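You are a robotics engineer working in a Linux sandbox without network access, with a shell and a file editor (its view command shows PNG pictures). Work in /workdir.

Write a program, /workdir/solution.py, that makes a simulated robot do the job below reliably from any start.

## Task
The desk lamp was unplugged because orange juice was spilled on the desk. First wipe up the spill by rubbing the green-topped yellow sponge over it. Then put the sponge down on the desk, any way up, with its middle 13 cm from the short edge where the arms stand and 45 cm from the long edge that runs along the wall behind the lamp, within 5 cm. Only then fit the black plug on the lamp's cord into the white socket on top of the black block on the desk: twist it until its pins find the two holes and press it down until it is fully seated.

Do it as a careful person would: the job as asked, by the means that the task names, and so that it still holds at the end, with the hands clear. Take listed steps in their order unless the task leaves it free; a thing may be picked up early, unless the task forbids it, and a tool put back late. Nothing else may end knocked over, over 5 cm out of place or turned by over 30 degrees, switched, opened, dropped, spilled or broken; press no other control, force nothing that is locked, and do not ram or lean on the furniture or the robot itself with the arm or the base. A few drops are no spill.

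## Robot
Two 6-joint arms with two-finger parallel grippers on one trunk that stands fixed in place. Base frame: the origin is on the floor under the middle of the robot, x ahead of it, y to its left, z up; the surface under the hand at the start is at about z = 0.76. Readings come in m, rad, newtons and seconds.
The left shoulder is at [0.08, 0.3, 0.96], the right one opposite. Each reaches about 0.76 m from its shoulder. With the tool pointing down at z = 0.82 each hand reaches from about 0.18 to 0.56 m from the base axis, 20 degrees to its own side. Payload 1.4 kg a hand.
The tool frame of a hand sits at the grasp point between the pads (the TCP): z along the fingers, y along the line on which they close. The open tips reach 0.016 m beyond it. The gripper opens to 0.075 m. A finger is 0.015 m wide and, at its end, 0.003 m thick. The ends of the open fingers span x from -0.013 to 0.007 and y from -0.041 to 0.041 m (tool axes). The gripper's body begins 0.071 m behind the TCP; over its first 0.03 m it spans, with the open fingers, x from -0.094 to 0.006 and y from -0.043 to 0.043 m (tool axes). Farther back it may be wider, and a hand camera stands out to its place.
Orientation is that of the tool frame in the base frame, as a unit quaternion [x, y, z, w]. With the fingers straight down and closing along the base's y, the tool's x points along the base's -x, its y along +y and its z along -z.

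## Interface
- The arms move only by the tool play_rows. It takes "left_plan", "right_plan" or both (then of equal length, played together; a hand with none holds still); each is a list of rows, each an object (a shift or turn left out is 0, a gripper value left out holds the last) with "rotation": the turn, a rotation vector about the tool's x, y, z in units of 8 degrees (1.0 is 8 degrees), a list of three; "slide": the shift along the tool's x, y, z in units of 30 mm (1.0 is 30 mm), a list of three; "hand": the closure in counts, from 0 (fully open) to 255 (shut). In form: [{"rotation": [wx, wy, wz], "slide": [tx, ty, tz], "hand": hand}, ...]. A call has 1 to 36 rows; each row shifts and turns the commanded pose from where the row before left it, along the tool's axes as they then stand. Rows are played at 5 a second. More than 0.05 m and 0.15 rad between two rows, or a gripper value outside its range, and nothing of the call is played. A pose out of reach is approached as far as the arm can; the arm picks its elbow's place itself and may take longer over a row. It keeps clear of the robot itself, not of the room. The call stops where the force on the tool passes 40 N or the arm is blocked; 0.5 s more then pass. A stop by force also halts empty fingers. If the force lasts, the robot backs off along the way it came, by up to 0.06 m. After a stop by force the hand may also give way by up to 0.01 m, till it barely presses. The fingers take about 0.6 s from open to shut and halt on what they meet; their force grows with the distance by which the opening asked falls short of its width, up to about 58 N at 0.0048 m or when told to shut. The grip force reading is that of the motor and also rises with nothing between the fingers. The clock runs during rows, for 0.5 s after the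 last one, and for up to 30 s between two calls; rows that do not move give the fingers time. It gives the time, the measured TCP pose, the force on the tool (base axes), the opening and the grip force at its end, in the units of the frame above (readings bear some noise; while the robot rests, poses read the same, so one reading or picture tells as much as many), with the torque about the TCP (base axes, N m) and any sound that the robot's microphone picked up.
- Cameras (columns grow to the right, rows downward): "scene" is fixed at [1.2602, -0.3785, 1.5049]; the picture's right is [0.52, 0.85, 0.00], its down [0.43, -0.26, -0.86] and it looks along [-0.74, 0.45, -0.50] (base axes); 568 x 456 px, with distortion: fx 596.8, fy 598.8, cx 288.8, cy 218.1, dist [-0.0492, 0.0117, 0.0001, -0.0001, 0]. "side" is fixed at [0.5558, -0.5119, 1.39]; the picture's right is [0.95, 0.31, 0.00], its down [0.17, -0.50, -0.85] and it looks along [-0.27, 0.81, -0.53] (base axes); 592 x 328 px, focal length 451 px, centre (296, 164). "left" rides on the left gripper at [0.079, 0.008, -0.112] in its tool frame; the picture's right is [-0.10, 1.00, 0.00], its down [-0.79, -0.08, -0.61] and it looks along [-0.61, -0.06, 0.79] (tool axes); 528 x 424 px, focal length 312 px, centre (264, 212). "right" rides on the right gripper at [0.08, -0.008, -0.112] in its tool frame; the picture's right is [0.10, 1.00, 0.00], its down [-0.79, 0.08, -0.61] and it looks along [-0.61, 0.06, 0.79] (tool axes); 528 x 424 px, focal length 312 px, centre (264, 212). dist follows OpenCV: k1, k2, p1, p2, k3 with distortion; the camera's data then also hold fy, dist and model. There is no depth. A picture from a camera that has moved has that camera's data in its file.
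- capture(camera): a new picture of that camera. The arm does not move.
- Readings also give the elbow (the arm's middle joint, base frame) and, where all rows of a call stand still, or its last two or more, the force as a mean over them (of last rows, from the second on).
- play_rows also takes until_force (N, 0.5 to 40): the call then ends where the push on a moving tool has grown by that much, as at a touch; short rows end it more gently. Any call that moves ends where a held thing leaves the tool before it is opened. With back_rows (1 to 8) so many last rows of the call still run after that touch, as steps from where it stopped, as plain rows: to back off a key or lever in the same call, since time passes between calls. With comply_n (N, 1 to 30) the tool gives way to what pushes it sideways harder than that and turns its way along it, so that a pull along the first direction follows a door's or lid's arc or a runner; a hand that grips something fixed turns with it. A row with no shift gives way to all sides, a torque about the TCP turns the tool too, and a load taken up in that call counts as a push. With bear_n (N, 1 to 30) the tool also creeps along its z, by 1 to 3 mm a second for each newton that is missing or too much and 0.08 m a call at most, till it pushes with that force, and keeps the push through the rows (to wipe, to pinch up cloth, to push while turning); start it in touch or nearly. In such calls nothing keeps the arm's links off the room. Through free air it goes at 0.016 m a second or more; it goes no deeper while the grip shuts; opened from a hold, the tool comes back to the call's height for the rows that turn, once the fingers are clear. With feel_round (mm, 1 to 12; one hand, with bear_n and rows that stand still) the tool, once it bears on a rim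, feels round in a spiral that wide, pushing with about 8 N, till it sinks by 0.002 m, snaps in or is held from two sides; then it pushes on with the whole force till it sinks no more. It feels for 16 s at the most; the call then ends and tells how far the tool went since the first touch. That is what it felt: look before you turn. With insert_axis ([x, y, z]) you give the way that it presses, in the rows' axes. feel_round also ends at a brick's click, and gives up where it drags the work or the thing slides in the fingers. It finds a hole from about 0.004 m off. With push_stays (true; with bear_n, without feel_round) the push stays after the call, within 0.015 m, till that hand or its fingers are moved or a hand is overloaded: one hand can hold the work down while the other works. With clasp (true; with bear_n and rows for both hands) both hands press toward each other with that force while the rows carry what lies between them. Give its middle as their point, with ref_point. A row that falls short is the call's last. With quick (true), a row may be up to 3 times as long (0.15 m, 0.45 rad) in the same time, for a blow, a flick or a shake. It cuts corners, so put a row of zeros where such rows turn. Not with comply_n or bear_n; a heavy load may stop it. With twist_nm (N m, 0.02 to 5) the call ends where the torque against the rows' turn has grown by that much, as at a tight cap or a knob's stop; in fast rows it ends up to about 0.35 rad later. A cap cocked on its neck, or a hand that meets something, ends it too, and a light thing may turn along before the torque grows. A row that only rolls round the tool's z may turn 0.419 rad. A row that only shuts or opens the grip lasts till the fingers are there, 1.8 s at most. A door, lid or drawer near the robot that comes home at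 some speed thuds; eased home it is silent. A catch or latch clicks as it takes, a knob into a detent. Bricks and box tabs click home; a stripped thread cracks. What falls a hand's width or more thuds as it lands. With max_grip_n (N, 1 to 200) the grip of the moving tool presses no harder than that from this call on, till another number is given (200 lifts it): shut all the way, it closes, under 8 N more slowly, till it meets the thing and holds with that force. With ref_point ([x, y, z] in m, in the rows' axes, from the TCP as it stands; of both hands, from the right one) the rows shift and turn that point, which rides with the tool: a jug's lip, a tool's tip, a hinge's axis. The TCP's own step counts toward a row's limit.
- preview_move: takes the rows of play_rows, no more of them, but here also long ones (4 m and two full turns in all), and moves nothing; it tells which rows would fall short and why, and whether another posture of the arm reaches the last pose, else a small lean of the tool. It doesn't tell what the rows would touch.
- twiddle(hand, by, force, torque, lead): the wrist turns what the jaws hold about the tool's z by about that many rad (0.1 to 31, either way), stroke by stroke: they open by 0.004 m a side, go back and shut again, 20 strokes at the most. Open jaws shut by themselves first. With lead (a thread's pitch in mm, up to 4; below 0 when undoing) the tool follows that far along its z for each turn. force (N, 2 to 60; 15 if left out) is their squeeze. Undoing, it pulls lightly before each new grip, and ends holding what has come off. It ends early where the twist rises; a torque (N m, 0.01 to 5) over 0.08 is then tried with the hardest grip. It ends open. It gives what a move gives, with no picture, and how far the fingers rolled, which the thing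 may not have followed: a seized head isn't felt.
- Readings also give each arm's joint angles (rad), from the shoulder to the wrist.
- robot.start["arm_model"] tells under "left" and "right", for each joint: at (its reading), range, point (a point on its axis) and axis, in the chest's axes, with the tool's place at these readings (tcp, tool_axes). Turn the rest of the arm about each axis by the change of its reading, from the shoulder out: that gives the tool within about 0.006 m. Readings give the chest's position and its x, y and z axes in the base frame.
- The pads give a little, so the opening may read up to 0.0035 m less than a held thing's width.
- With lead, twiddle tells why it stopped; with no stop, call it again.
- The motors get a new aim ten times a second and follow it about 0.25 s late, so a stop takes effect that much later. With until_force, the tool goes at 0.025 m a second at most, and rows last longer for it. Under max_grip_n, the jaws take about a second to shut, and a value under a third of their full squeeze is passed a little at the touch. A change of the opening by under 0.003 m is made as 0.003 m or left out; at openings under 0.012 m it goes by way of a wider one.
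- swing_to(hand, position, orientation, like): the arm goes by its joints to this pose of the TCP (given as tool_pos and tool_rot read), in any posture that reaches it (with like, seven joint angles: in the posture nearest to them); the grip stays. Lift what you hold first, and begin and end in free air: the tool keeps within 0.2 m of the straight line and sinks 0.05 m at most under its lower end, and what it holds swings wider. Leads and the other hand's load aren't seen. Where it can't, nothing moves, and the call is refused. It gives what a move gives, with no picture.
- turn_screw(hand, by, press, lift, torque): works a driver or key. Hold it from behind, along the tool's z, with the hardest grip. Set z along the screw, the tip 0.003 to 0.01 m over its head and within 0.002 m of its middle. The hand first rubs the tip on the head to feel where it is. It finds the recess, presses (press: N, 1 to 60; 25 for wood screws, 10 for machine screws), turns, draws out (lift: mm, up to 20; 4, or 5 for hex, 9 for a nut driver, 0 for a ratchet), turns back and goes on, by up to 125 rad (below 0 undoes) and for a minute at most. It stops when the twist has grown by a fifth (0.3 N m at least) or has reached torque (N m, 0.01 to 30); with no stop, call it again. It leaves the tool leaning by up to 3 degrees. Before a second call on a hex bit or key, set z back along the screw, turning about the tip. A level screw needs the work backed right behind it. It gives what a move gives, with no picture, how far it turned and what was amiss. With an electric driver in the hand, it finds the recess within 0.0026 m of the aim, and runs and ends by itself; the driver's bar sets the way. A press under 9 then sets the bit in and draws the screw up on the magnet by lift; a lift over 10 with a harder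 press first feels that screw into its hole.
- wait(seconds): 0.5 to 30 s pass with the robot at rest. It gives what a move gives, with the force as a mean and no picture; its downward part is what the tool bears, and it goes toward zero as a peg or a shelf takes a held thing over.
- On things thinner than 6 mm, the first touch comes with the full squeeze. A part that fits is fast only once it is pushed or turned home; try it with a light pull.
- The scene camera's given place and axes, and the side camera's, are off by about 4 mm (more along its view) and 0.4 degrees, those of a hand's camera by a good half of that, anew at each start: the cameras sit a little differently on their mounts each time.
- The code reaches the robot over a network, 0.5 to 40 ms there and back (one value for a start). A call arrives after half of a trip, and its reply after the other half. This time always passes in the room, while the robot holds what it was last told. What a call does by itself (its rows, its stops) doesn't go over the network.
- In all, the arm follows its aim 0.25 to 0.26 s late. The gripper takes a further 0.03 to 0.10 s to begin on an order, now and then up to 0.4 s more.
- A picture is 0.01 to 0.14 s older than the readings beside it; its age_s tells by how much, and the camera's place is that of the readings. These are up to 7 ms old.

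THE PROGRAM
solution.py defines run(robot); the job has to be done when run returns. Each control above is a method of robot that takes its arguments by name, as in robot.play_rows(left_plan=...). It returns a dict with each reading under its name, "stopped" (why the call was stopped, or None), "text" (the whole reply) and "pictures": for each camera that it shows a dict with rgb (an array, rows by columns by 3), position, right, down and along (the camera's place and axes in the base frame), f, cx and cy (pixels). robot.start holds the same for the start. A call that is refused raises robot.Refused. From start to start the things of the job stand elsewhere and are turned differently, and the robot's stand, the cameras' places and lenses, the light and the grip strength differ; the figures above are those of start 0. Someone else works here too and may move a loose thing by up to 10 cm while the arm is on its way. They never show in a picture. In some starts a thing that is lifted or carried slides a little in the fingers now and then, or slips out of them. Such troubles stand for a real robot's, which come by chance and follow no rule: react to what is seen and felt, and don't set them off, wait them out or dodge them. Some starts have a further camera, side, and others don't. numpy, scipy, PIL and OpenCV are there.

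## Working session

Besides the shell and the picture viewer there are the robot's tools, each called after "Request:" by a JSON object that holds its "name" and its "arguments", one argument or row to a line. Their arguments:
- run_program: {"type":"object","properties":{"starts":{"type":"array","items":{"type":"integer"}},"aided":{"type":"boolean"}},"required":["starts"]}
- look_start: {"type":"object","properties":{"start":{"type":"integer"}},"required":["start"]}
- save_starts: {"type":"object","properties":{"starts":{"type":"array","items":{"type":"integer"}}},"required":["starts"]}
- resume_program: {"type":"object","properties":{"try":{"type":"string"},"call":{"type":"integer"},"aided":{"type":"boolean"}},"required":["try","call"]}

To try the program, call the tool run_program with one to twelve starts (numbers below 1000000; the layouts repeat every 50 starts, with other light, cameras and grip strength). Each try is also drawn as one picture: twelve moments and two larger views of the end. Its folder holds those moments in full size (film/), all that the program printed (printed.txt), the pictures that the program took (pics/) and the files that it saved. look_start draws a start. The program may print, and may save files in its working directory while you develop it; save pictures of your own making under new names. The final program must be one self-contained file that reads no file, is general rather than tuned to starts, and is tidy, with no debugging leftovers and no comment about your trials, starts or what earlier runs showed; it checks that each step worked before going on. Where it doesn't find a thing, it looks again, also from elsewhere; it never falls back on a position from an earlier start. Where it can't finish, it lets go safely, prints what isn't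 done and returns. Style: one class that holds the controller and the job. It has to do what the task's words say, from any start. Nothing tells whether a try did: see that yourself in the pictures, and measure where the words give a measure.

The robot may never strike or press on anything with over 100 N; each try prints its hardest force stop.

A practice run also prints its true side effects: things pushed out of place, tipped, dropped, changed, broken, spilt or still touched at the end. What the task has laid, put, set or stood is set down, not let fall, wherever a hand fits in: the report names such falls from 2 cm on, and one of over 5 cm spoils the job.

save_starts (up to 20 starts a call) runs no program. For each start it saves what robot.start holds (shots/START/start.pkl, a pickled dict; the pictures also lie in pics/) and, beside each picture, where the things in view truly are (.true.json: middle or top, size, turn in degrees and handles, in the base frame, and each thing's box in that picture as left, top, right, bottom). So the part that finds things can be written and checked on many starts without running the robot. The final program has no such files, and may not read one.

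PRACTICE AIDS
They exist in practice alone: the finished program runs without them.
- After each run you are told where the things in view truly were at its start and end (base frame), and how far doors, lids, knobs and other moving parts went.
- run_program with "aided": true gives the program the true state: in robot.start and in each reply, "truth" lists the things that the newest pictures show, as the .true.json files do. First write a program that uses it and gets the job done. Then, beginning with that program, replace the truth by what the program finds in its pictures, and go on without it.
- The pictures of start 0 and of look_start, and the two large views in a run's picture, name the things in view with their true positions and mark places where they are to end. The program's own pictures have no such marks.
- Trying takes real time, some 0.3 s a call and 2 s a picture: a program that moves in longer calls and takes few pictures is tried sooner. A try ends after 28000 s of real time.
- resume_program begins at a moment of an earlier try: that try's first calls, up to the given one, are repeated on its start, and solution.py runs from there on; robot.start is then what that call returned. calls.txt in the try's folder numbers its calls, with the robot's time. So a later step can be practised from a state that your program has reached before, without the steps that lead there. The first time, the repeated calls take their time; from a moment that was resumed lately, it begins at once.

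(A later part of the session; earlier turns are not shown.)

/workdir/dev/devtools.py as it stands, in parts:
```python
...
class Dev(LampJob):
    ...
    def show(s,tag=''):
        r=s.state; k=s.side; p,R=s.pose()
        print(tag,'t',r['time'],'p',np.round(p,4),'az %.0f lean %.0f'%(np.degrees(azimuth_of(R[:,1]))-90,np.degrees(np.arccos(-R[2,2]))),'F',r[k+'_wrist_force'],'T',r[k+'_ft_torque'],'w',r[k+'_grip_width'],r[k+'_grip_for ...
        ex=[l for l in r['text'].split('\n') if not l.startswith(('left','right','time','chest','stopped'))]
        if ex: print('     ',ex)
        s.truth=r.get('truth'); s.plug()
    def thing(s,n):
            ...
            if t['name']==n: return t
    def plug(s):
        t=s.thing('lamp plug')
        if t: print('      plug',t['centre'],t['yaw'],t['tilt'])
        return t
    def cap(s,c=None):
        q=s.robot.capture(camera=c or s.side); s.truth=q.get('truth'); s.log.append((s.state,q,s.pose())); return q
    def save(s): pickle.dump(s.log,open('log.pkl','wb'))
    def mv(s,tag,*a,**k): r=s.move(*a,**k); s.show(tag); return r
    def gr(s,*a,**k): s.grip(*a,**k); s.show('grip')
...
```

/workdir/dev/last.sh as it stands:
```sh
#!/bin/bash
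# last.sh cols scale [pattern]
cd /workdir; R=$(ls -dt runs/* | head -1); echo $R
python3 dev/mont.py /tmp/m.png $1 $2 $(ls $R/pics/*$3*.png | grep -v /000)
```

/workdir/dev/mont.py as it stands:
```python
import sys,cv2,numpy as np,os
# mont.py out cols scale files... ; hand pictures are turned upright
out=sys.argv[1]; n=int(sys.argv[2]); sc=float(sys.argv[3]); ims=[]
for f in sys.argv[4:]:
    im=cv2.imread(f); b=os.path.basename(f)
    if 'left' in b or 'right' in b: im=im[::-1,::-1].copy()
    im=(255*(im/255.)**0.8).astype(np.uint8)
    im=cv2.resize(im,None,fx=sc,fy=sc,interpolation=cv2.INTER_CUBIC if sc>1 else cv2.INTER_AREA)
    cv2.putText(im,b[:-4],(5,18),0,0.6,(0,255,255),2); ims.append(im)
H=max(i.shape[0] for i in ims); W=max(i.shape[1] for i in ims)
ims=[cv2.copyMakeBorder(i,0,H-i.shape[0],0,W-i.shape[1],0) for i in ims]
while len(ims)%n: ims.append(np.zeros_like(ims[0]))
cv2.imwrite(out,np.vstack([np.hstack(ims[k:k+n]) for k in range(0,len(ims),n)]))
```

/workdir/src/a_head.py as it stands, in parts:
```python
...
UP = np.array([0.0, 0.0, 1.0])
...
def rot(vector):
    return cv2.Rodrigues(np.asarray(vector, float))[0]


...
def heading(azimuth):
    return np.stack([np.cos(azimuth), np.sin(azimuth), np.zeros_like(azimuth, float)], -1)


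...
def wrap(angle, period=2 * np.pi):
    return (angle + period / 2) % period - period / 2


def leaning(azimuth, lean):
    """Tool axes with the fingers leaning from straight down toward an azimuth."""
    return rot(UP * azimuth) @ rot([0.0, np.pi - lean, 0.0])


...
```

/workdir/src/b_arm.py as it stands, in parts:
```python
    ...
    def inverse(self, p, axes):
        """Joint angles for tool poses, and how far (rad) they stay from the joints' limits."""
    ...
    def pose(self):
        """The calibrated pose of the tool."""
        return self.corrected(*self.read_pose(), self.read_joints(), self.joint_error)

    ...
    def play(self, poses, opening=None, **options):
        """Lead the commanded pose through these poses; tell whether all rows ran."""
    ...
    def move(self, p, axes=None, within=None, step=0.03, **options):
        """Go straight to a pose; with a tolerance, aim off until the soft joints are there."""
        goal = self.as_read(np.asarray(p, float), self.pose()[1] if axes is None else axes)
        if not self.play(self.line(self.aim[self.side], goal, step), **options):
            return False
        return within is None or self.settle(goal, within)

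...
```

View /workdir/start0/pics/000_scene.png

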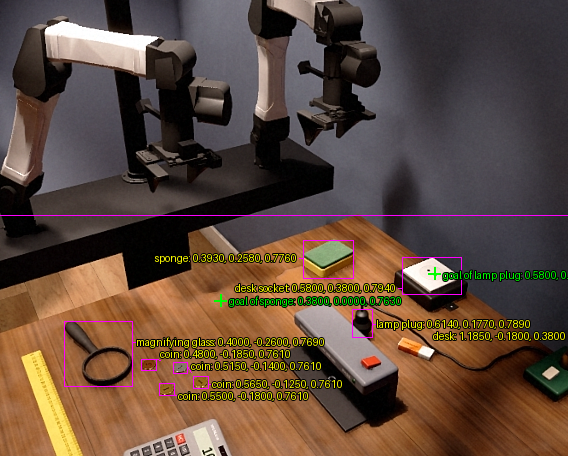

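```bash
cd /workdir && cat dev/sheet.py; python3 - <<'E'
import json,numpy as np,pickle
for s in range(50):
    st=pickle.load(open(f'shots/{s}/start.pkl','rb'))
    T={}
    for c in ('scene','side','left','right'):
        try: t=json.load(open(f'shots/{s}/pics/000_{c}.true.json'))['things']
        except: continue
        for x in t: T.setdefault(x['name'],x)
    g=lambda n:(T[n]['centre'],T[n].get('yaw'),T[n].get('tilt')) if n in T else None
    print(s,'S' if 'side' in st['pictures'] else '-',np.round(st['arm_model']['left']['point'][0][:2],2),'sock',g('desk socket')[0][:2] if g('desk socket') else None,'plug',g('lamp plug'),'sp',g('sponge')[0][:2])
E
```

```text
import sys, cv2, numpy as np, os
cam=sys.argv[1]; out=sys.argv[2]; ids=[int(a) for a in sys.argv[3:]]
ims=[]
for i in ids:
    f=f'shots/{i}/pics/000_{cam}.png'
    im=cv2.imread(f) if os.path.exists(f) else None
    if im is None: im=np.zeros_like(ims[0])
    cv2.putText(im,str(i),(5,25),0,0.9,(0,255,255),2)
    ims.append(im)
n=3
while len(ims)%n: ims.append(np.zeros_like(ims[0]))
cv2.imwrite(out,np.vstack([np.hstack(ims[k:k+n]) for k in range(0,len(ims),n)]))
0 S [0.06 0.3 ] sock [0.58, 0.38] plug ([0.614, 0.177, 0.789], 6.0, 4) sp [0.393, 0.258]
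1 S [0.06 0.3 ] sock [0.53, 0.38] plug ([0.557, 0.251, 0.789], -30.0, 8) sp [0.346, 0.269]
2 S [0.06 0.3 ] sock [0.58, 0.38] plug ([0.484, 0.3, 0.789], -107.0, 1) sp [0.364, 0.262]
3 S [0.06 0.3 ] sock [0.58, 0.38] plug ([0.546, 0.23, 0.789], -26.0, 2) sp [0.372, 0.242]
4 S [0.06 0.3 ] sock [0.73, 0.28] plug ([0.687, 0.076, 0.789], 134.0, 1) sp [0.518, 0.158]
5 S [0.06 0.3 ] sock [0.58, 0.33] plug ([0.604, 0.177, 0.789], 103.0, 1) sp [0.38, 0.21]
6 S [0.06 0.3 ] sock [0.53, 0.38] plug ([0.478, 0.3, 0.789], 94.0, 1) sp [0.337, 0.268]
7 S [0.06 0.3 ] sock [0.785, -0.177] plug ([0.724, -0.306, 0.789], -112.0, 3) sp [0.547, -0.115]
8 S [0.06 0.3 ] sock [0.78, 0.33] plug ([0.791, 0.194, 0.789], -101.0, 1) sp [0.563, 0.215]
9 S [0.06 0.3 ] sock [0.63, 0.38] plug ([0.519, 0.342, 0.789], -122.0, 6) sp [0.436, 0.243]
10 S [0.06 0.3 ] sock [0.58, 0.38] plug ([0.502, 0.158, 0.789], 142.0, 8) sp [0.376, 0.264]
11 S [0.06 0.3 ] sock [0.73, 0.28] plug ([0.744, 0.128, 0.789], 117.0, 0) sp [0.515, 0.172]
12 S [0.06 0.3 ] sock [0.63, 0.38] plug ([0.621, 0.214, 0.777], 29.0, 105) sp [0.419, 0.274]
13 S [0.06 0.3 ] sock [0.58, 0.38] plug ([0.679, 0.176, 0.789], -78.0, 2) sp [0.395, 0.273]
14 S [0.06 0.3 ] sock [0.63, 0.38] plug ([0.559, 0.311, 0.789], 34.0, 2) sp [0.44, 0.273]
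15 S [0.06 0.3 ] sock [0.58, 0.38] plug ([0.597, 0.178, 0.789], -45.0, 0) sp [0.384, 0.244]
16 S [0.06 0.3 ] sock [0.73, 0.28] plug ([0.698, 0.108, 0.78], -141.0, 66) sp [0.537, 0.154]
17 S [0.06 0.3 ] sock [0.58, 0.38] plug ([0.517, 0.181, 0.789], -92.0, 6) sp [0.393, 0.271]
18 S [0.06 0.3 ] sock [0.63, 0.38] plug ([0.585, 0.238, 0.778], 8.0, 90) sp [0.414, 0.268]
19 S [0.06 0.3 ] sock [0.53, 0.38] plug ([0.54, 0.182, 0.789], -20.0, 1) sp [0.319, 0.245]
20 S [0.06 0.3 ] sock [0.68, 0.33] plug ([0.59, 0.333, 0.789], 140.0, 1) sp [0.485, 0.225]
21 S [0.06 0.3 ] sock [0.58, 0.38] plug ([0.653, 0.172, 0.789], 105.0, 2) sp [0.383, 0.25]
22 S [0.06 0.3 ] sock [0.73, 0.28] plug ([0.704, 0.106, 0.789], 89.0, 1) sp [0.547, 0.17]
23 S [0.06 0.3 ] sock [0.63, 0.38] plug ([0.668, 0.192, 0.789], 113.0, 1) sp [0.433, 0.243]
24 S [0.06 0.3 ] sock [0.53, 0.38] plug ([0.459, 0.305, 0.789], -175.0, 0) sp [0.331, 0.278]
25 S [0.06 0.3 ] sock [0.53, 0.38] plug ([0.58, 0.249, 0.789], 106.0, 1) sp [0.315, 0.267]
26 S [0.06 0.3 ] sock [0.63, 0.38] plug ([0.58, 0.267, 0.789], -161.0, 5) sp [0.428, 0.243]
27 S [0.06 0.3 ] sock [0.63, 0.38] plug ([0.592, 0.275, 0.789], 158.0, 0) sp [0.427, 0.242]
28 S [0.06 0.3 ] sock [0.73, 0.28] plug ([0.636, 0.173, 0.789], -53.0, 0) sp [0.536, 0.152]
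29 S [0.06 0.3 ] sock [0.58, 0.33] plug ([0.604, 0.108, 0.78], 39.0, 49) sp [0.385, 0.225]
30 S [0.06 0.3 ] sock [0.73, 0.38] plug ([0.703, 0.261, 0.789], -94.0, 1) sp [0.539, 0.254]
31 S [0.06 0.3 ] sock [0.73, 0.28] plug ([0.618, 0.147, 0.778], -157.0, 90) sp [0.525, 0.148]
32 S [0.06 0.3 ] sock [0.63, 0.38] plug ([0.601, 0.161, 0.781], -125.0, 55) sp [0.418, 0.274]
33 S [0.06 0.3 ] sock [0.63, 0.38] plug ([0.541, 0.175, 0.789], 99.0, 8) sp [0.424, 0.266]
34 S [0.06 0.3 ] sock [0.53, 0.38] plug ([0.499, 0.172, 0.789], -52.0, 1) sp [0.341, 0.246]
35 S [0.06 0.3 ] sock [0.58, 0.38] plug ([0.499, 0.189, 0.79], -137.0, 5) sp [0.367, 0.251]
36 S [0.06 0.3 ] sock [0.53, 0.38] plug ([0.494, 0.256, 0.781], -148.0, 63) sp [0.339, 0.262]
37 S [0.06 0.3 ] sock [0.63, 0.33] plug ([0.548, 0.191, 0.779], -145.0, 85) sp [0.426, 0.221]
38 S [0.06 0.3 ] sock [0.53, 0.38] plug ([0.517, 0.233, 0.789], -117.0, 0) sp [0.328, 0.277]
39 S [0.06 0.3 ] sock [0.53, 0.38] plug ([0.468, 0.261, 0.778], 0.0, 90) sp [0.319, 0.251]
40 S [0.06 0.3 ] sock [0.58, 0.33] plug ([0.521, 0.091, 0.78], -120.0, 75) sp [0.368, 0.214]
41 S [0.06 0.3 ] sock [0.63, 0.38] plug ([0.558, 0.262, 0.781], -156.0, 63) sp [0.44, 0.246]
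42 S [0.06 0.3 ] sock [0.58, 0.38] plug ([0.574, 0.187, 0.789], 78.0, 1) sp [0.388, 0.272]
43 S [0.06 0.3 ] sock [0.73, 0.28] plug ([0.637, 0.174, 0.778], -159.0, 90) sp [0.534, 0.171]
44 S [0.06 0.3 ] sock [0.53, 0.38] plug ([0.577, 0.234, 0.789], -45.0, 3) sp [0.336, 0.276]
45 S [0.06 0.3 ] sock [0.58, 0.38] plug ([0.479, 0.335, 0.789], -134.0, 6) sp [0.366, 0.26]
46 S [0.06 0.3 ] sock [0.53, 0.38] plug ([0.45, 0.278, 0.778], 2.0, 90) sp [0.317, 0.246]
47 S [0.06 0.3 ] sock [0.53, 0.38] plug ([0.465, 0.175, 0.778], -143.0, 90) sp [0.345, 0.27]
48 S [0.06 0.3 ] sock [0.53, 0.38] plug ([0.484, 0.271, 0.789], 35.0, 3) sp [0.322, 0.273]
49 S [0.06 0.3 ] sock [0.58, 0.38] plug ([0.554, 0.202, 0.789], 174.0, 2) sp [0.374, 0.274]
```

```bash
cd /workdir && cat > dev/e7.py <<'E'
def run(robot):
    d=Dev(robot); D=np.radians; d.joint_error=D([0.69,0.42,-0.44,0.79,2.44,4.11])
    G=np.array([-0.001,0,0.006])
    def pick(az,ln):
        c=np.array(d.plug()['centre']); R=leaning(D(az),D(ln)); g=np.array([c[0],c[1],0.810])-R@G
        d.move(g-0.05*heading(D(az))+[0,0,0.08],R,opening=0.06)
        d.move(g-0.03*heading(D(az)),R,within=0.002,step=0.01); d.cap()
        d.mv('in',g,R,within=0.002,step=0.01)
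        d.gr(0); d.cap()
        d.mv('lift',g+[0,0,0.07],R,step=0.015); d.cap()
    pick(-35,60)
    R=leaning(D(42),D(60)); g=np.array([0.58,0.33,0.865])-R@G
    d.mv('over',g,R,within=0.002); d.cap(); d.cap('side')
    for k in range(3):
        t=d.plug(); c=np.array(t['centre']); p,R=d.pose()
        R=rot(UP*-wrap(D(t['yaw']),np.pi))@R
        d.mv('servo',p+[0.58,0.33,0.840]-c,R,within=0.001); d.cap()
    a=d.aim[d.side]
    d.play([a]*4,bear_n=20,feel_round=4,insert_axis=(d.pose()[1].T@-UP).tolist()); d.show('feel'); d.cap(); d.cap('side')
    d.save()
E
cat src/a_head.py src/b_arm.py dev/devtools.py dev/e7.py > solution.py
```

```text
(no output)
```

Request:
{"name": "run_program", "arguments": {
  "starts": [5],
  "aided": true
}}

```text
start 5: the program ran to its end; ended at 30 s after 31 calls; force stops 0; side effects: sponge was laid on the spill, not wiped over it; lamp plug does not stay where it was left; picture: runs/010_start5/film.png
truly, at the start (base frame, m): sponge middle [0.38, 0.21, 0.776]; desk middle [1.185, -0.23, 0.38], turned 0.0 degrees; lamp plug middle [0.604, 0.177, 0.789], turned 103.0 degrees; desk socket middle [0.58, 0.33, 0.794], turned 0.0 degrees; coin middle [0.515, -0.19, 0.761], turned 50.0 degrees; coin middle [0.48, -0.235, 0.761], turned 150.0 degrees; magnifying glass middle [0.4, -0.31, 0.769], turned 12.0 degrees; coin middle [0.565, -0.175, 0.761], turned 100.0 degrees; coin middle [0.55, -0.23, 0.761], turned 0.0 degrees; note checker middle [0.68, 0.02, 0.804], turned 0.0 degrees
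truly, at the end (base frame, m): sponge middle [0.38, 0.21, 0.776]; desk middle [1.185, -0.23, 0.38], turned 0.0 degrees; desk socket middle [0.58, 0.33, 0.794], turned 0.0 degrees; eraser middle [0.7, 0.185, 0.766], turned 25.0 degrees; lamp cord middle [0.745, 0.407, 0.649]; note checker middle [0.68, 0.02, 0.804], turned 0.0 degrees; desk lamp switch middle [0.88, 0.319, 0.785], turned to 12.0 degrees (shut -12.0, open 12.0); socket block cord middle [0.58, 0.416, 0.538]; note checker switch middle [0.75, 0.036, 0.851], turned to -12.0 degrees (shut -12.0, open 12.0); coin middle [0.515, -0.19, 0.761], turned 50.0 degrees; coin middle [0.48, -0.235, 0.761], turned 150.0 degrees; magnifying glass middle [0.4, -0.31, 0.769], turned 12.0 degrees; coin middle [0.565, -0.175, 0.761], turned 100.0 degrees; coin middle [0.55, -0.23, 0.761], turned 0.0 degrees
truly, parts that move: note checker switch turns from -12 (shut) to 12 (open) degrees: -12 at the start, -12 to -12 on the way, -12 at the end; desk lamp switch turns from -12 (shut) to 12 (open) degrees: 12 at the start, 12 to 12 on the way, 12 at the end
      plug [0.604, 0.177, 0.789] 103.0 1
in t 8.6 p [0.6005 0.1809 0.8121] az -35 lean 60 F [-1.1, 0.0, 2.0] T [0.02, -0.01, 0.01] w 0.0601 0.1 
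      plug [0.611, 0.173, 0.79] 102.0 16
grip t 9.9 p [0.6022 0.1796 0.8145] az -35 lean 60 F [-0.4, 0.5, 1.4] T [0.0, -0.05, -0.04] w 0.023 60.2 
      plug [0.614, 0.174, 0.791] 105.0 10
lift t 11.4 p [0.5927 0.1806 0.8692] az -35 lean 58 F [1.0, 0.0, -3.7] T [-0.03, -0.03, -0.03] w 0.023 60.3 
      plug [0.603, 0.175, 0.844] 105.0 12
over t 15.1 p [0.5769 0.3257 0.8679] az 42 lean 60 F [-7.9, 1.7, 1.1] T [-0.03, -0.05, -0.11] w 0.0216 60.3 
      plug [0.587, 0.334, 0.843] 180.0 13
      plug [0.587, 0.334, 0.843] 180.0 13
servo t 18.9 p [0.5694 0.3219 0.8654] az 42 lean 60 F [-1.2, 0.5, -3.4] T [-0.01, -0.1, 0.0] w 0.0216 60.6 
      plug [0.579, 0.331, 0.84] 180.0 13
      plug [0.579, 0.331, 0.84] 180.0 13
servo t 22.0 p [0.5699 0.3212 0.8657] az 42 lean 60 F [-4.9, 0.3, -0.9] T [-0.02, -0.06, 0.06] w 0.0216 60.0 
      plug [0.58, 0.33, 0.841] 180.0 13
      plug [0.58, 0.33, 0.841] 180.0 13
servo t 22.8 p [0.5699 0.3211 0.8655] az 42 lean 60 F [-0.8, 0.3, -0.1] T [0.02, -0.05, 0.07] w 0.0216 59.7 
      plug [0.58, 0.33, 0.841] 179.0 13
feel t 29.7 p [0.5769 0.3216 0.834 ] az 43 lean 66 F [0.4, -0.1, -2.8] T [0.01, -0.08, 0.03] w 0.0 46.1 stopped in row 4 (left hand): the held thing left the tool; the commanded pose is now the 
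      ['the left tool went since the first touch: [-0.0079, -0.0011, -0.0252]']
      plug [0.728, 0.433, 0.419] -101.0 4
```

```bash
cd /workdir && bash dev/last.sh 4 0.8; cat runs/010_start5/calls.txt | tail -8 | cut -c1-400
```

```text
runs/010_start5
24 21.3 s play_rows
25 22.0 s play_rows
26 22.1 s capture
27 22.8 s play_rows
28 22.8 s capture
29 29.7 s play_rows
30 29.7 s capture
31 29.7 s capture
```

View /tmp/m.png

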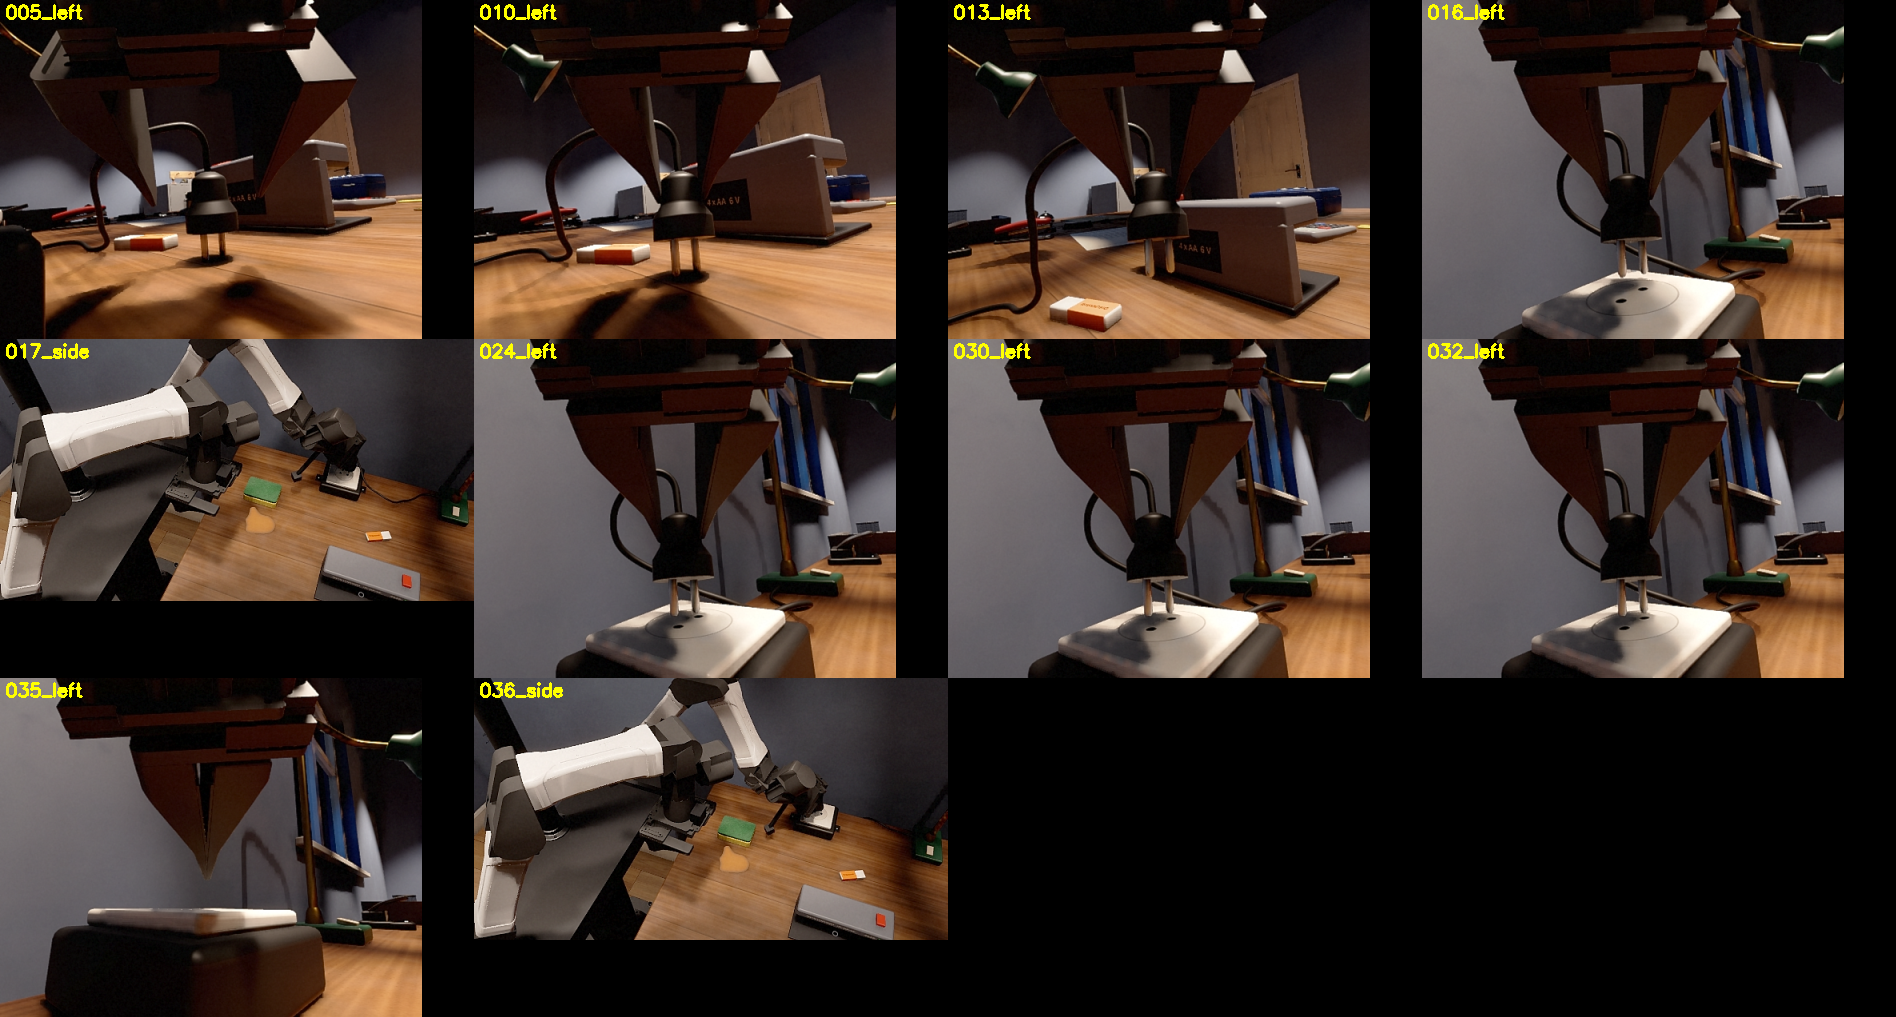

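```bash
cd /workdir && cat > /tmp/crop.py <<'E'
import json,cv2,numpy as np,sys,os
ims=[]
for s in range(int(sys.argv[1]),int(sys.argv[2])):
    row=[]
    for c in ('side','scene'):
        f=f'shots/{s}/pics/000_{c}'
        if not os.path.exists(f+'.png'): row.append(np.zeros((230,230,3),np.uint8)); continue
        im=cv2.imread(f+'.png'); t=[x for x in json.load(open(f+'.true.json'))['things'] if x['name']=='lamp plug']
        if not t: row.append(np.zeros((230,230,3),np.uint8)); continue
        b=t[0]['box']; cx,cy=(b[0]+b[2])//2,(b[1]+b[3])//2
        im=cv2.copyMakeBorder(im,100,100,100,100,0); o=im[cy+100-65:cy+100+50,cx+100-45:cx+100+70]
        o=cv2.resize((255*(o/255.)**0.7).astype(np.uint8),(230,230),interpolation=cv2.INTER_CUBIC); cv2.putText(o,str(s),(3,18),0,0.6,(0,255,255),2); row.append(o)
    ims.append(np.hstack(row))
cv2.imwrite('/tmp/m.png',np.vstack([np.hstack(ims[k:k+4]) for k in range(0,len(ims),4)]))
E
python3 /tmp/crop.py 0 20
```

```text
(no output)
```

View /tmp/m.png

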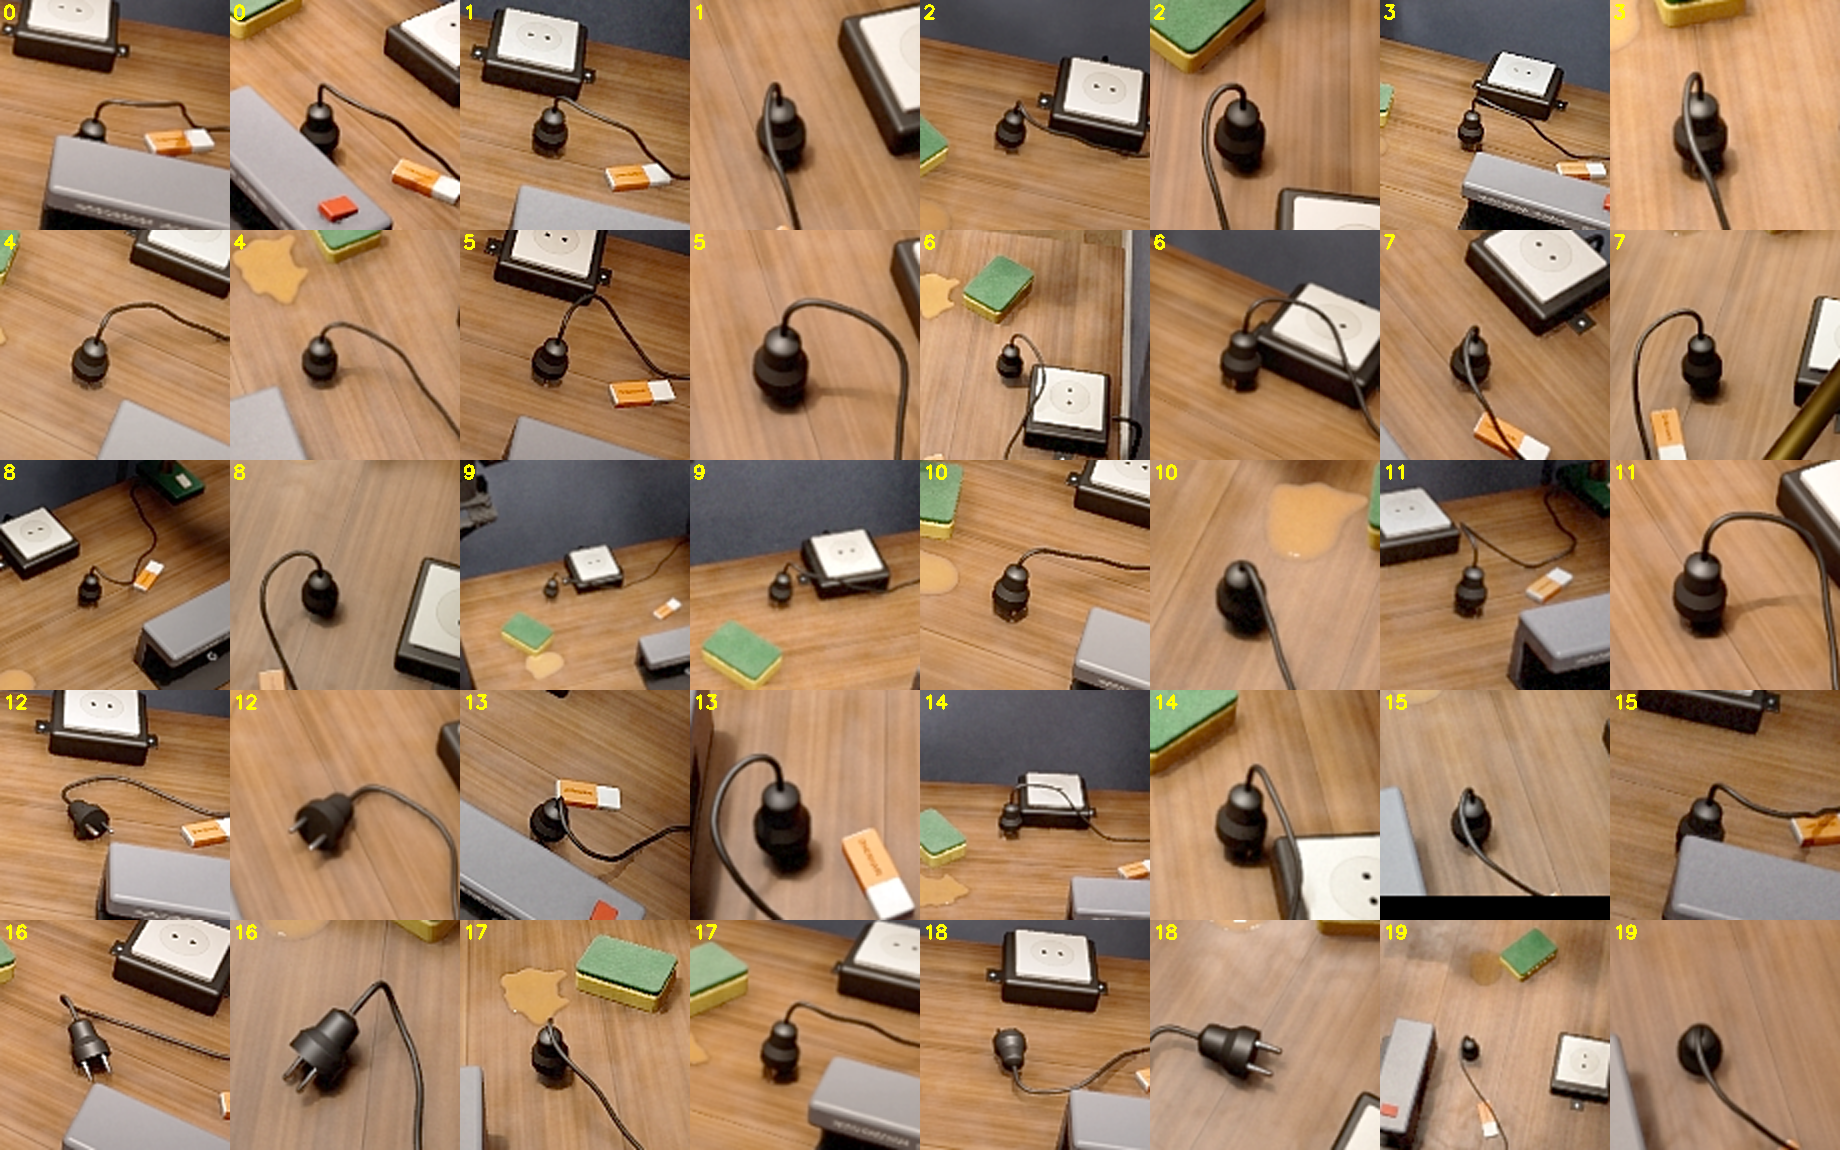

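```bash
cd /workdir && cat > dev/e7.py <<'E'
def run(robot):
    d=Dev(robot); D=np.radians; d.joint_error=D([0.69,0.42,-0.44,0.79,2.44,4.11])
    G=np.array([-0.002,0,0.005])
    def pick(az,ln):
        c=np.array(d.plug()['centre']); R=leaning(D(az),D(ln)); g=np.array([c[0],c[1],0.808])-R@G
        d.move(g-0.05*heading(D(az))+[0,0,0.08],R,opening=0.045)
        d.move(g-0.03*heading(D(az)),R,within=0.002,step=0.01); d.cap()
        d.mv('in',g,R,within=0.002,step=0.01); d.cap()
        d.gr(0); d.cap()
        d.mv('lift',g+[0,0,0.07],R,step=0.015); d.cap()
    pick(0,63)
    R=leaning(D(77),D(63)); g=np.array([0.58,0.33,0.865])-R@G
    print(d.inverse(g,R))
    d.mv('over',g,R,within=0.002); d.cap(); d.cap('side')
    for k in range(2):
        t=d.plug(); c=np.array(t['centre']); p,R=d.pose()
        R=rot(UP*-wrap(D(t['yaw']),np.pi))@R
        d.mv('servo',p+[0.58,0.33,0.840]-c,R,within=0.001); d.cap()
    for k in range(12):
        a=d.aim[d.side]; d.play([(a[0]-UP*0.002,a[1]),(a[0]-UP*0.004,a[1])]); d.show('down')
        if k%3==2: d.cap()
    d.cap('side')
    d.save()
E
sed -i "s/        if t: print('      plug',t\['centre'\],t\['yaw'\],t\['tilt'\])/        if t and say: print('      plug',t['centre'],t['yaw'],t['tilt'])/; s/def plug(s):/def plug(s,say=False):/; s/s.truth=r.get('truth'); s.plug()/s.truth=r.get('truth'); s.plug(True)/" dev/devtools.py
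cat src/a_head.py src/b_arm.py dev/devtools.py dev/e7.py > solution.py
```

```text
(no output)
```

Request:
{"name": "run_program", "arguments": {
  "starts": [5],
  "aided": true
}}

```text
start 5: the program ran to its end; ended at 34 s after 46 calls; force stops 0; side effects: lamp plug was not pressed home; sponge was laid on the spill, not wiped over it; picture: runs/011_start5/film.png
truly, at the start (base frame, m): sponge middle [0.38, 0.21, 0.776]; desk middle [1.185, -0.23, 0.38], turned 0.0 degrees; lamp plug middle [0.604, 0.177, 0.789], turned 103.0 degrees; desk socket middle [0.58, 0.33, 0.794], turned 0.0 degrees; coin middle [0.515, -0.19, 0.761], turned 50.0 degrees; coin middle [0.48, -0.235, 0.761], turned 150.0 degrees; magnifying glass middle [0.4, -0.31, 0.769], turned 12.0 degrees; coin middle [0.565, -0.175, 0.761], turned 100.0 degrees; coin middle [0.55, -0.23, 0.761], turned 0.0 degrees; note checker middle [0.68, 0.02, 0.804], turned 0.0 degrees
truly, at the end (base frame, m): sponge middle [0.432, 0.21, 0.807]; desk middle [1.185, -0.23, 0.38], turned 0.0 degrees; lamp plug middle [0.569, 0.199, 0.778], turned 31.0 degrees; desk socket middle [0.58, 0.33, 0.794], turned 0.0 degrees; lamp cord middle [0.702, 0.274, 0.768]; eraser middle [0.7, 0.185, 0.766], turned 25.0 degrees; desk lamp switch middle [0.88, 0.319, 0.785], turned to 12.0 degrees (shut -12.0, open 12.0); note checker middle [0.68, 0.02, 0.804], turned 0.0 degrees; note checker switch middle [0.75, 0.036, 0.851], turned to -12.0 degrees (shut -12.0, open 12.0); coin middle [0.515, -0.19, 0.761], turned 50.0 degrees; coin middle [0.48, -0.235, 0.761], turned 150.0 degrees; socket block cord middle [0.58, 0.416, 0.538]; magnifying glass middle [0.4, -0.31, 0.769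], turned 12.0 degrees; coin middle [0.565, -0.175, 0.761], turned 100.0 degrees; coin middle [0.55, -0.23, 0.761], turned 0.0 degrees
truly, parts that move: note checker switch turns from -12 (shut) to 12 (open) degrees: -12 at the start, -12 to -12 on the way, -12 at the end; desk lamp switch turns from -12 (shut) to 12 (open) degrees: 12 at the start, 12 to 12 on the way, 12 at the end
55 0.3105 0.9279] az -30 lean 61 F [-4.8, -0.3, -0.6] T [-0.01, 0.0, 0.02] w 0.0 41.1 
      plug [0.569, 0.199, 0.778] 31.0 88
servo t 23.1 p [0.6135 0.3553 0.9705] az -51 lean 60 F [-2.1, -2.5, -0.3] T [-0.03, -0.01, -0.06] w 0.0 40.9 stopped in row 6 (left hand): the arm was blocked; the commanded pose is now the measured 
      ['the left forearm leant on something, up to 39 N', 'stops so far: 1']
      plug [0.569, 0.199, 0.778] 31.0 88
down t 24.0 p [0.6136 0.3552 0.97  ] az -51 lean 60 F [2.5, 0.6, -0.3] T [0.02, 0.02, 0.01] w 0.0 40.7 
      ['stops so far: 1']
      plug [0.569, 0.199, 0.778] 31.0 88
down t 25.0 p [0.6138 0.3553 0.9651] az -51 lean 60 F [2.6, 0.6, 2.2] T [0.0, 0.04, -0.05] w 0.0 40.9 
      ['stops so far: 1']
      plug [0.569, 0.199, 0.778] 31.0 88
down t 25.9 p [0.6118 0.355  0.9579] az -51 lean 60 F [2.1, 1.1, 1.0] T [0.05, 0.05, -0.06] w 0.0 40.3 
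      ['stops so far: 1']
      plug [0.569, 0.199, 0.778] 31.0 88
down t 26.9 p [0.6125 0.3551 0.9552] az -51 lean 60 F [3.7, 2.3, 0.5] T [-0.02, 0.05, -0.01] w 0.0 40.4 
      ['stops so far: 1']
      plug [0.569, 0.199, 0.778] 31.0 88
down t 27.8 p [0.613  0.3555 0.9516] az -51 lean 60 F [2.9, 1.4, 0.3] T [-0.01, 0.04, -0.02] w 0.0 41.1 
      ['stops so far: 1']
      plug [0.569, 0.199, 0.778] 31.0 88
down t 28.7 p [0.6137 0.3553 0.9508] az -51 lean 61 F [2.0, 1.4, 2.1] T [0.01, 0.09, 0.0] w 0.0 41.1 
      ['stops so far: 1']
      plug [0.569, 0.199, 0.778] 31.0 88
down t 29.7 p [0.6141 0.3558 0.9485] az -51 lean 61 F [1.5, 0.6, 1.9] T [-0.03, 0.05, -0.03] w 0.0 41.1 
      ['stops so far: 1']
      plug [0.569, 0.199, 0.778] 31.0 88
down t 30.6 p [0.6145 0.3561 0.9459] az -51 lean 61 F [0.2, 0.1, 1.2] T [-0.02, 0.05, 0.03] w 0.0 40.5 
      ['stops so far: 1']
      plug [0.569, 0.199, 0.778] 31.0 88
down t 31.5 p [0.6124 0.3557 0.9387] az -51 lean 60 F [0.0, -0.6, 1.7] T [0.01, 0.06, 0.01] w 0.0 40.6 
      ['stops so far: 1']
      plug [0.569, 0.199, 0.778] 31.0 88
down t 32.5 p [0.6134 0.3561 0.9373] az -51 lean 61 F [1.1, 0.7, 2.1] T [-0.03, 0.09, 0.04] w 0.0 40.5 
      ['stops so far: 1']
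      plug [0.569, 0.199, 0.778] 31.0 88
down t 33.4 p [0.6147 0.3564 0.9364] az -51 lean 61 F [0.1, -0.3, 2.2] T [0.01, 0.02, 0.04] w 0.0 40.7 
      ['stops so far: 1']
      plug [0.569, 0.199, 0.778] 31.0 88
down t 34.3 p [0.6129 0.3558 0.9313] az -51 lean 61 F [0.6, -1.0, 0.9] T [-0.02, 0.06, -0.02] w 0.0 40.9 
      ['stops so far: 1']
      plug [0.569, 0.199, 0.778] 31.0 88
```

```bash
cd /workdir && bash dev/last.sh 4 0.8; cat $(ls -dt runs/* | head -1)/printed.txt | cut -c1-200 | head -16
```

```text
runs/011_start5
in t 13.2 p [0.5996 0.1764 0.8072] az -0 lean 63 F [2.7, -0.8, 0.0] T [0.01, 0.08, 0.06] w 0.045 0.1 
      plug [0.605, 0.177, 0.79] 104.0 2
grip t 14.4 p [0.6006 0.1763 0.8086] az -0 lean 63 F [-0.2, -0.9, 0.1] T [0.05, 0.09, 0.06] w 0.0248 60.2 
      plug [0.604, 0.176, 0.789] 105.0 12
lift t 16.1 p [0.5933 0.1767 0.8655] az -0 lean 61 F [3.4, -0.3, -2.9] T [0.08, 0.11, -0.15] w 0.0259 0.0 
      plug [0.599, 0.181, 0.791] 116.0 16
(array([0.20195837, 1.03920717, 0.93034399, 1.12314898, 2.66974405,
       1.5159173 ]), np.float64(0.4127410240431322))
over t 17.0 p [0.5942 0.1797 0.8659] az 1 lean 61 F [-0.4, 0.3, 0.3] T [0.01, 0.02, -0.03] w 0.0 41.1 stopped in row 1 (left hand): the held thing left the tool; the commanded pose is now the 
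      plug [0.569, 0.199, 0.778] 31.0 88
servo t 21.5 p [0.6055 0.3105 0.9279] az -30 lean 61 F [-4.8, -0.3, -0.6] T [-0.01, 0.0, 0.02] w 0.0 41.1 
      plug [0.569, 0.199, 0.778] 31.0 88
servo t 23.1 p [0.6135 0.3553 0.9705] az -51 lean 60 F [-2.1, -2.5, -0.3] T [-0.03, -0.01, -0.06] w 0.0 40.9 stopped in row 6 (left hand): the arm was blocked; the commanded pose is now the measured 
      ['the left forearm leant on something, up to 39 N', 'stops so far: 1']
      plug [0.569, 0.199, 0.778] 31.0 88
down t 24.0 p [0.6136 0.3552 0.97  ] az -51 lean 60 F [2.5, 0.6, -0.3] T [0.02, 0.02, 0.01] w 0.0 40.7 
```

View /tmp/m.png

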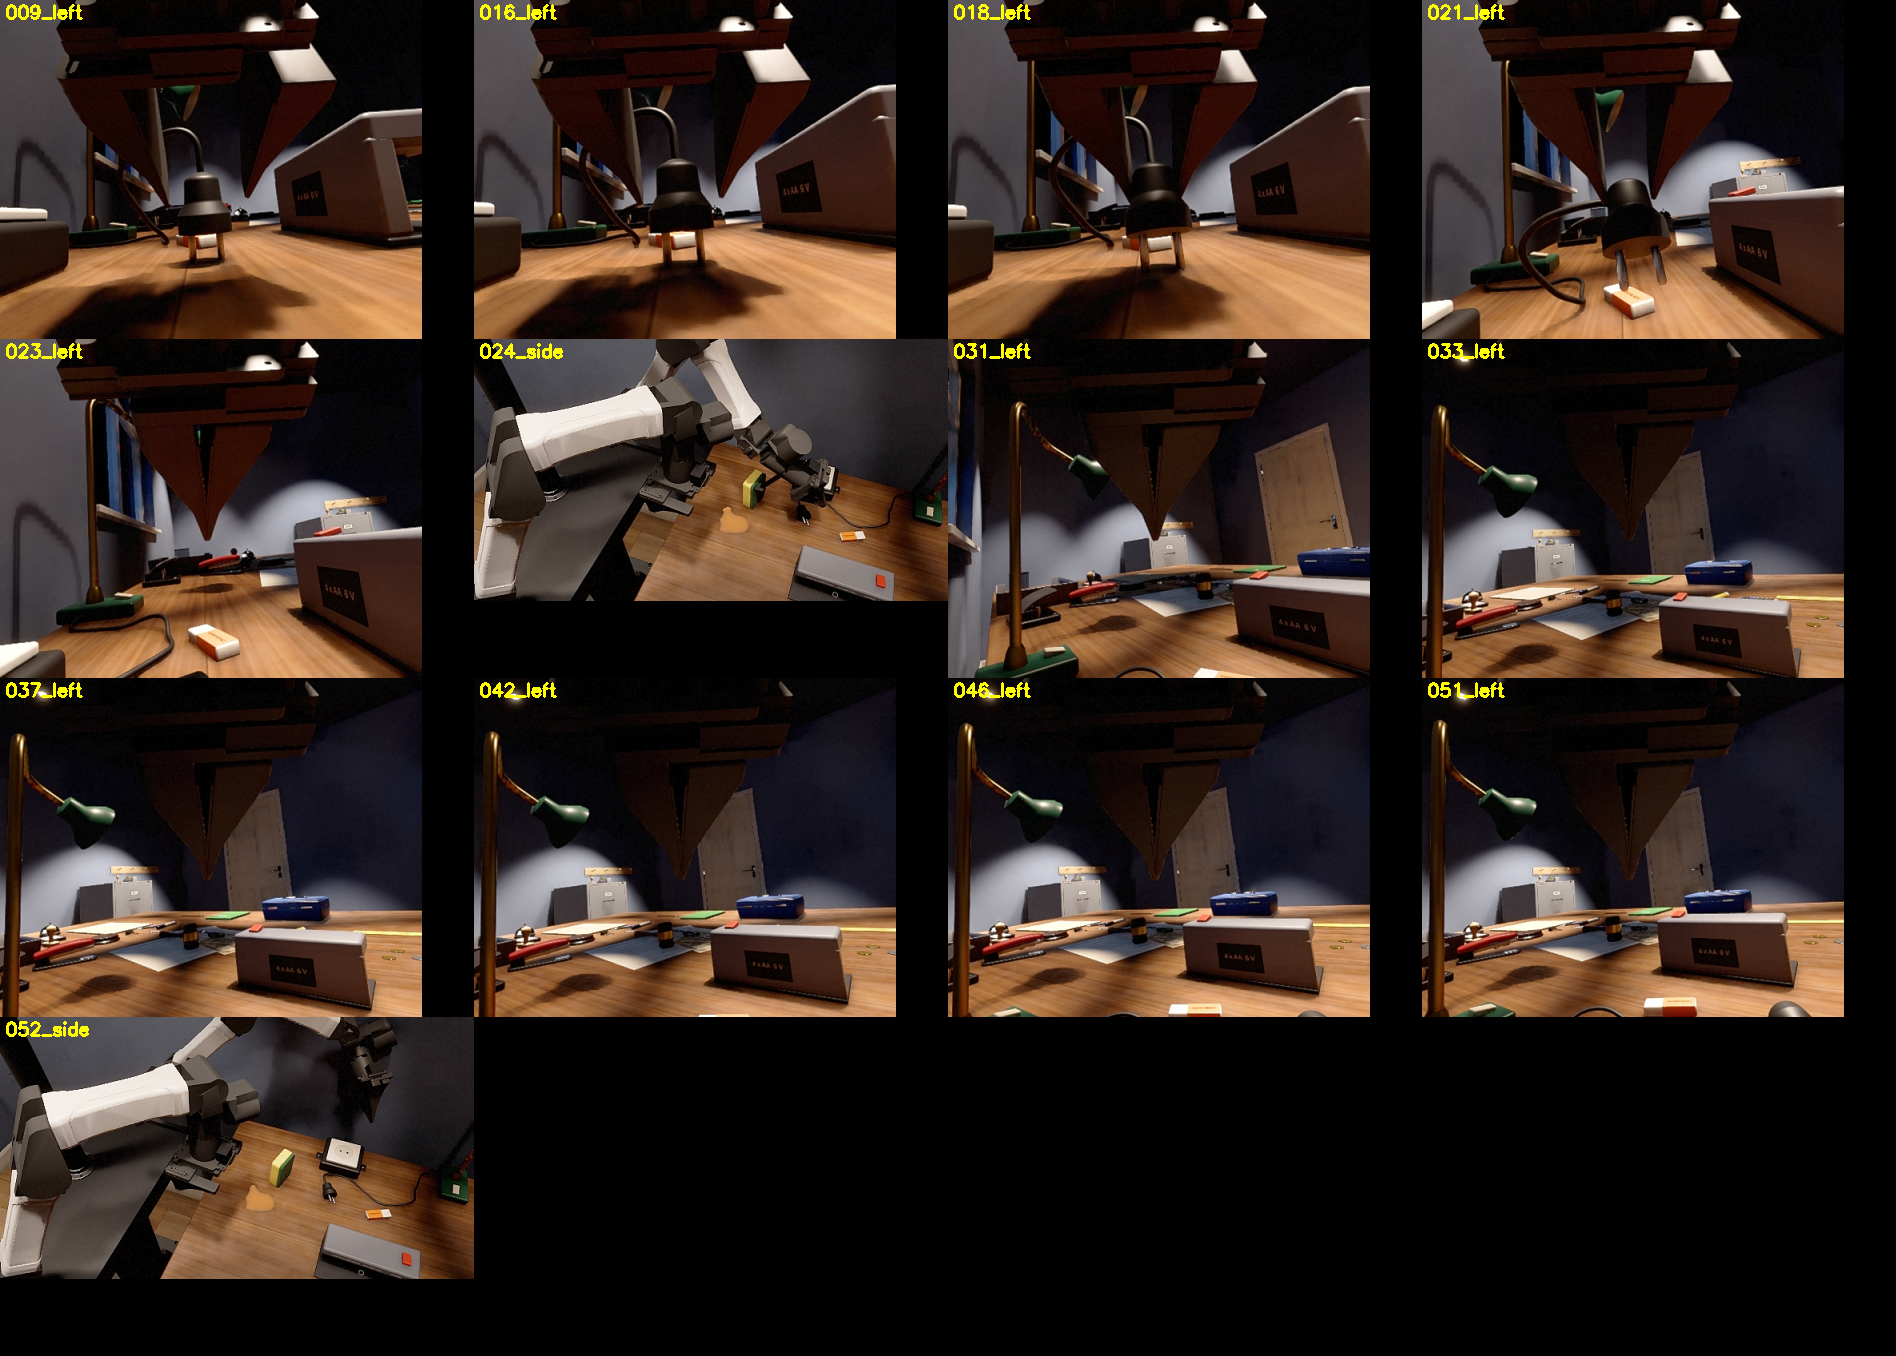

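```bash
cd /workdir && cat > dev/e8.py <<'E'
def run(robot):
    d=Dev(robot); D=np.radians; d.joint_error=D([0.69,0.42,-0.44,0.79,2.44,4.11])
    d.plug=lambda *a: None
    R=leaning(D(90),D(70))
    d.mv('pre',[0.40,0.36,0.92],R,opening=0)
    d.mv('wall',[0.40,0.56,0.92],R,until_force=8); d.cap('side'); d.cap()
    d.mv('back',[0.40,0.30,0.95],R)
    for ln in (75,65):
        R=leaning(D(-20),D(ln))
        d.mv('pre',[0.52,0.0,0.90],R)
        d.mv('desk',[0.52,0.0,0.77],R,until_force=8); d.cap('scene'); d.cap()
        p,R=d.pose(); print('cam',p+R@[0.079,0.008,-0.112])
        d.mv('pre',[0.52,0.0,0.90],R)
E
cat src/a_head.py src/b_arm.py dev/devtools.py dev/e8.py > solution.py
```

```text
(no output)
```

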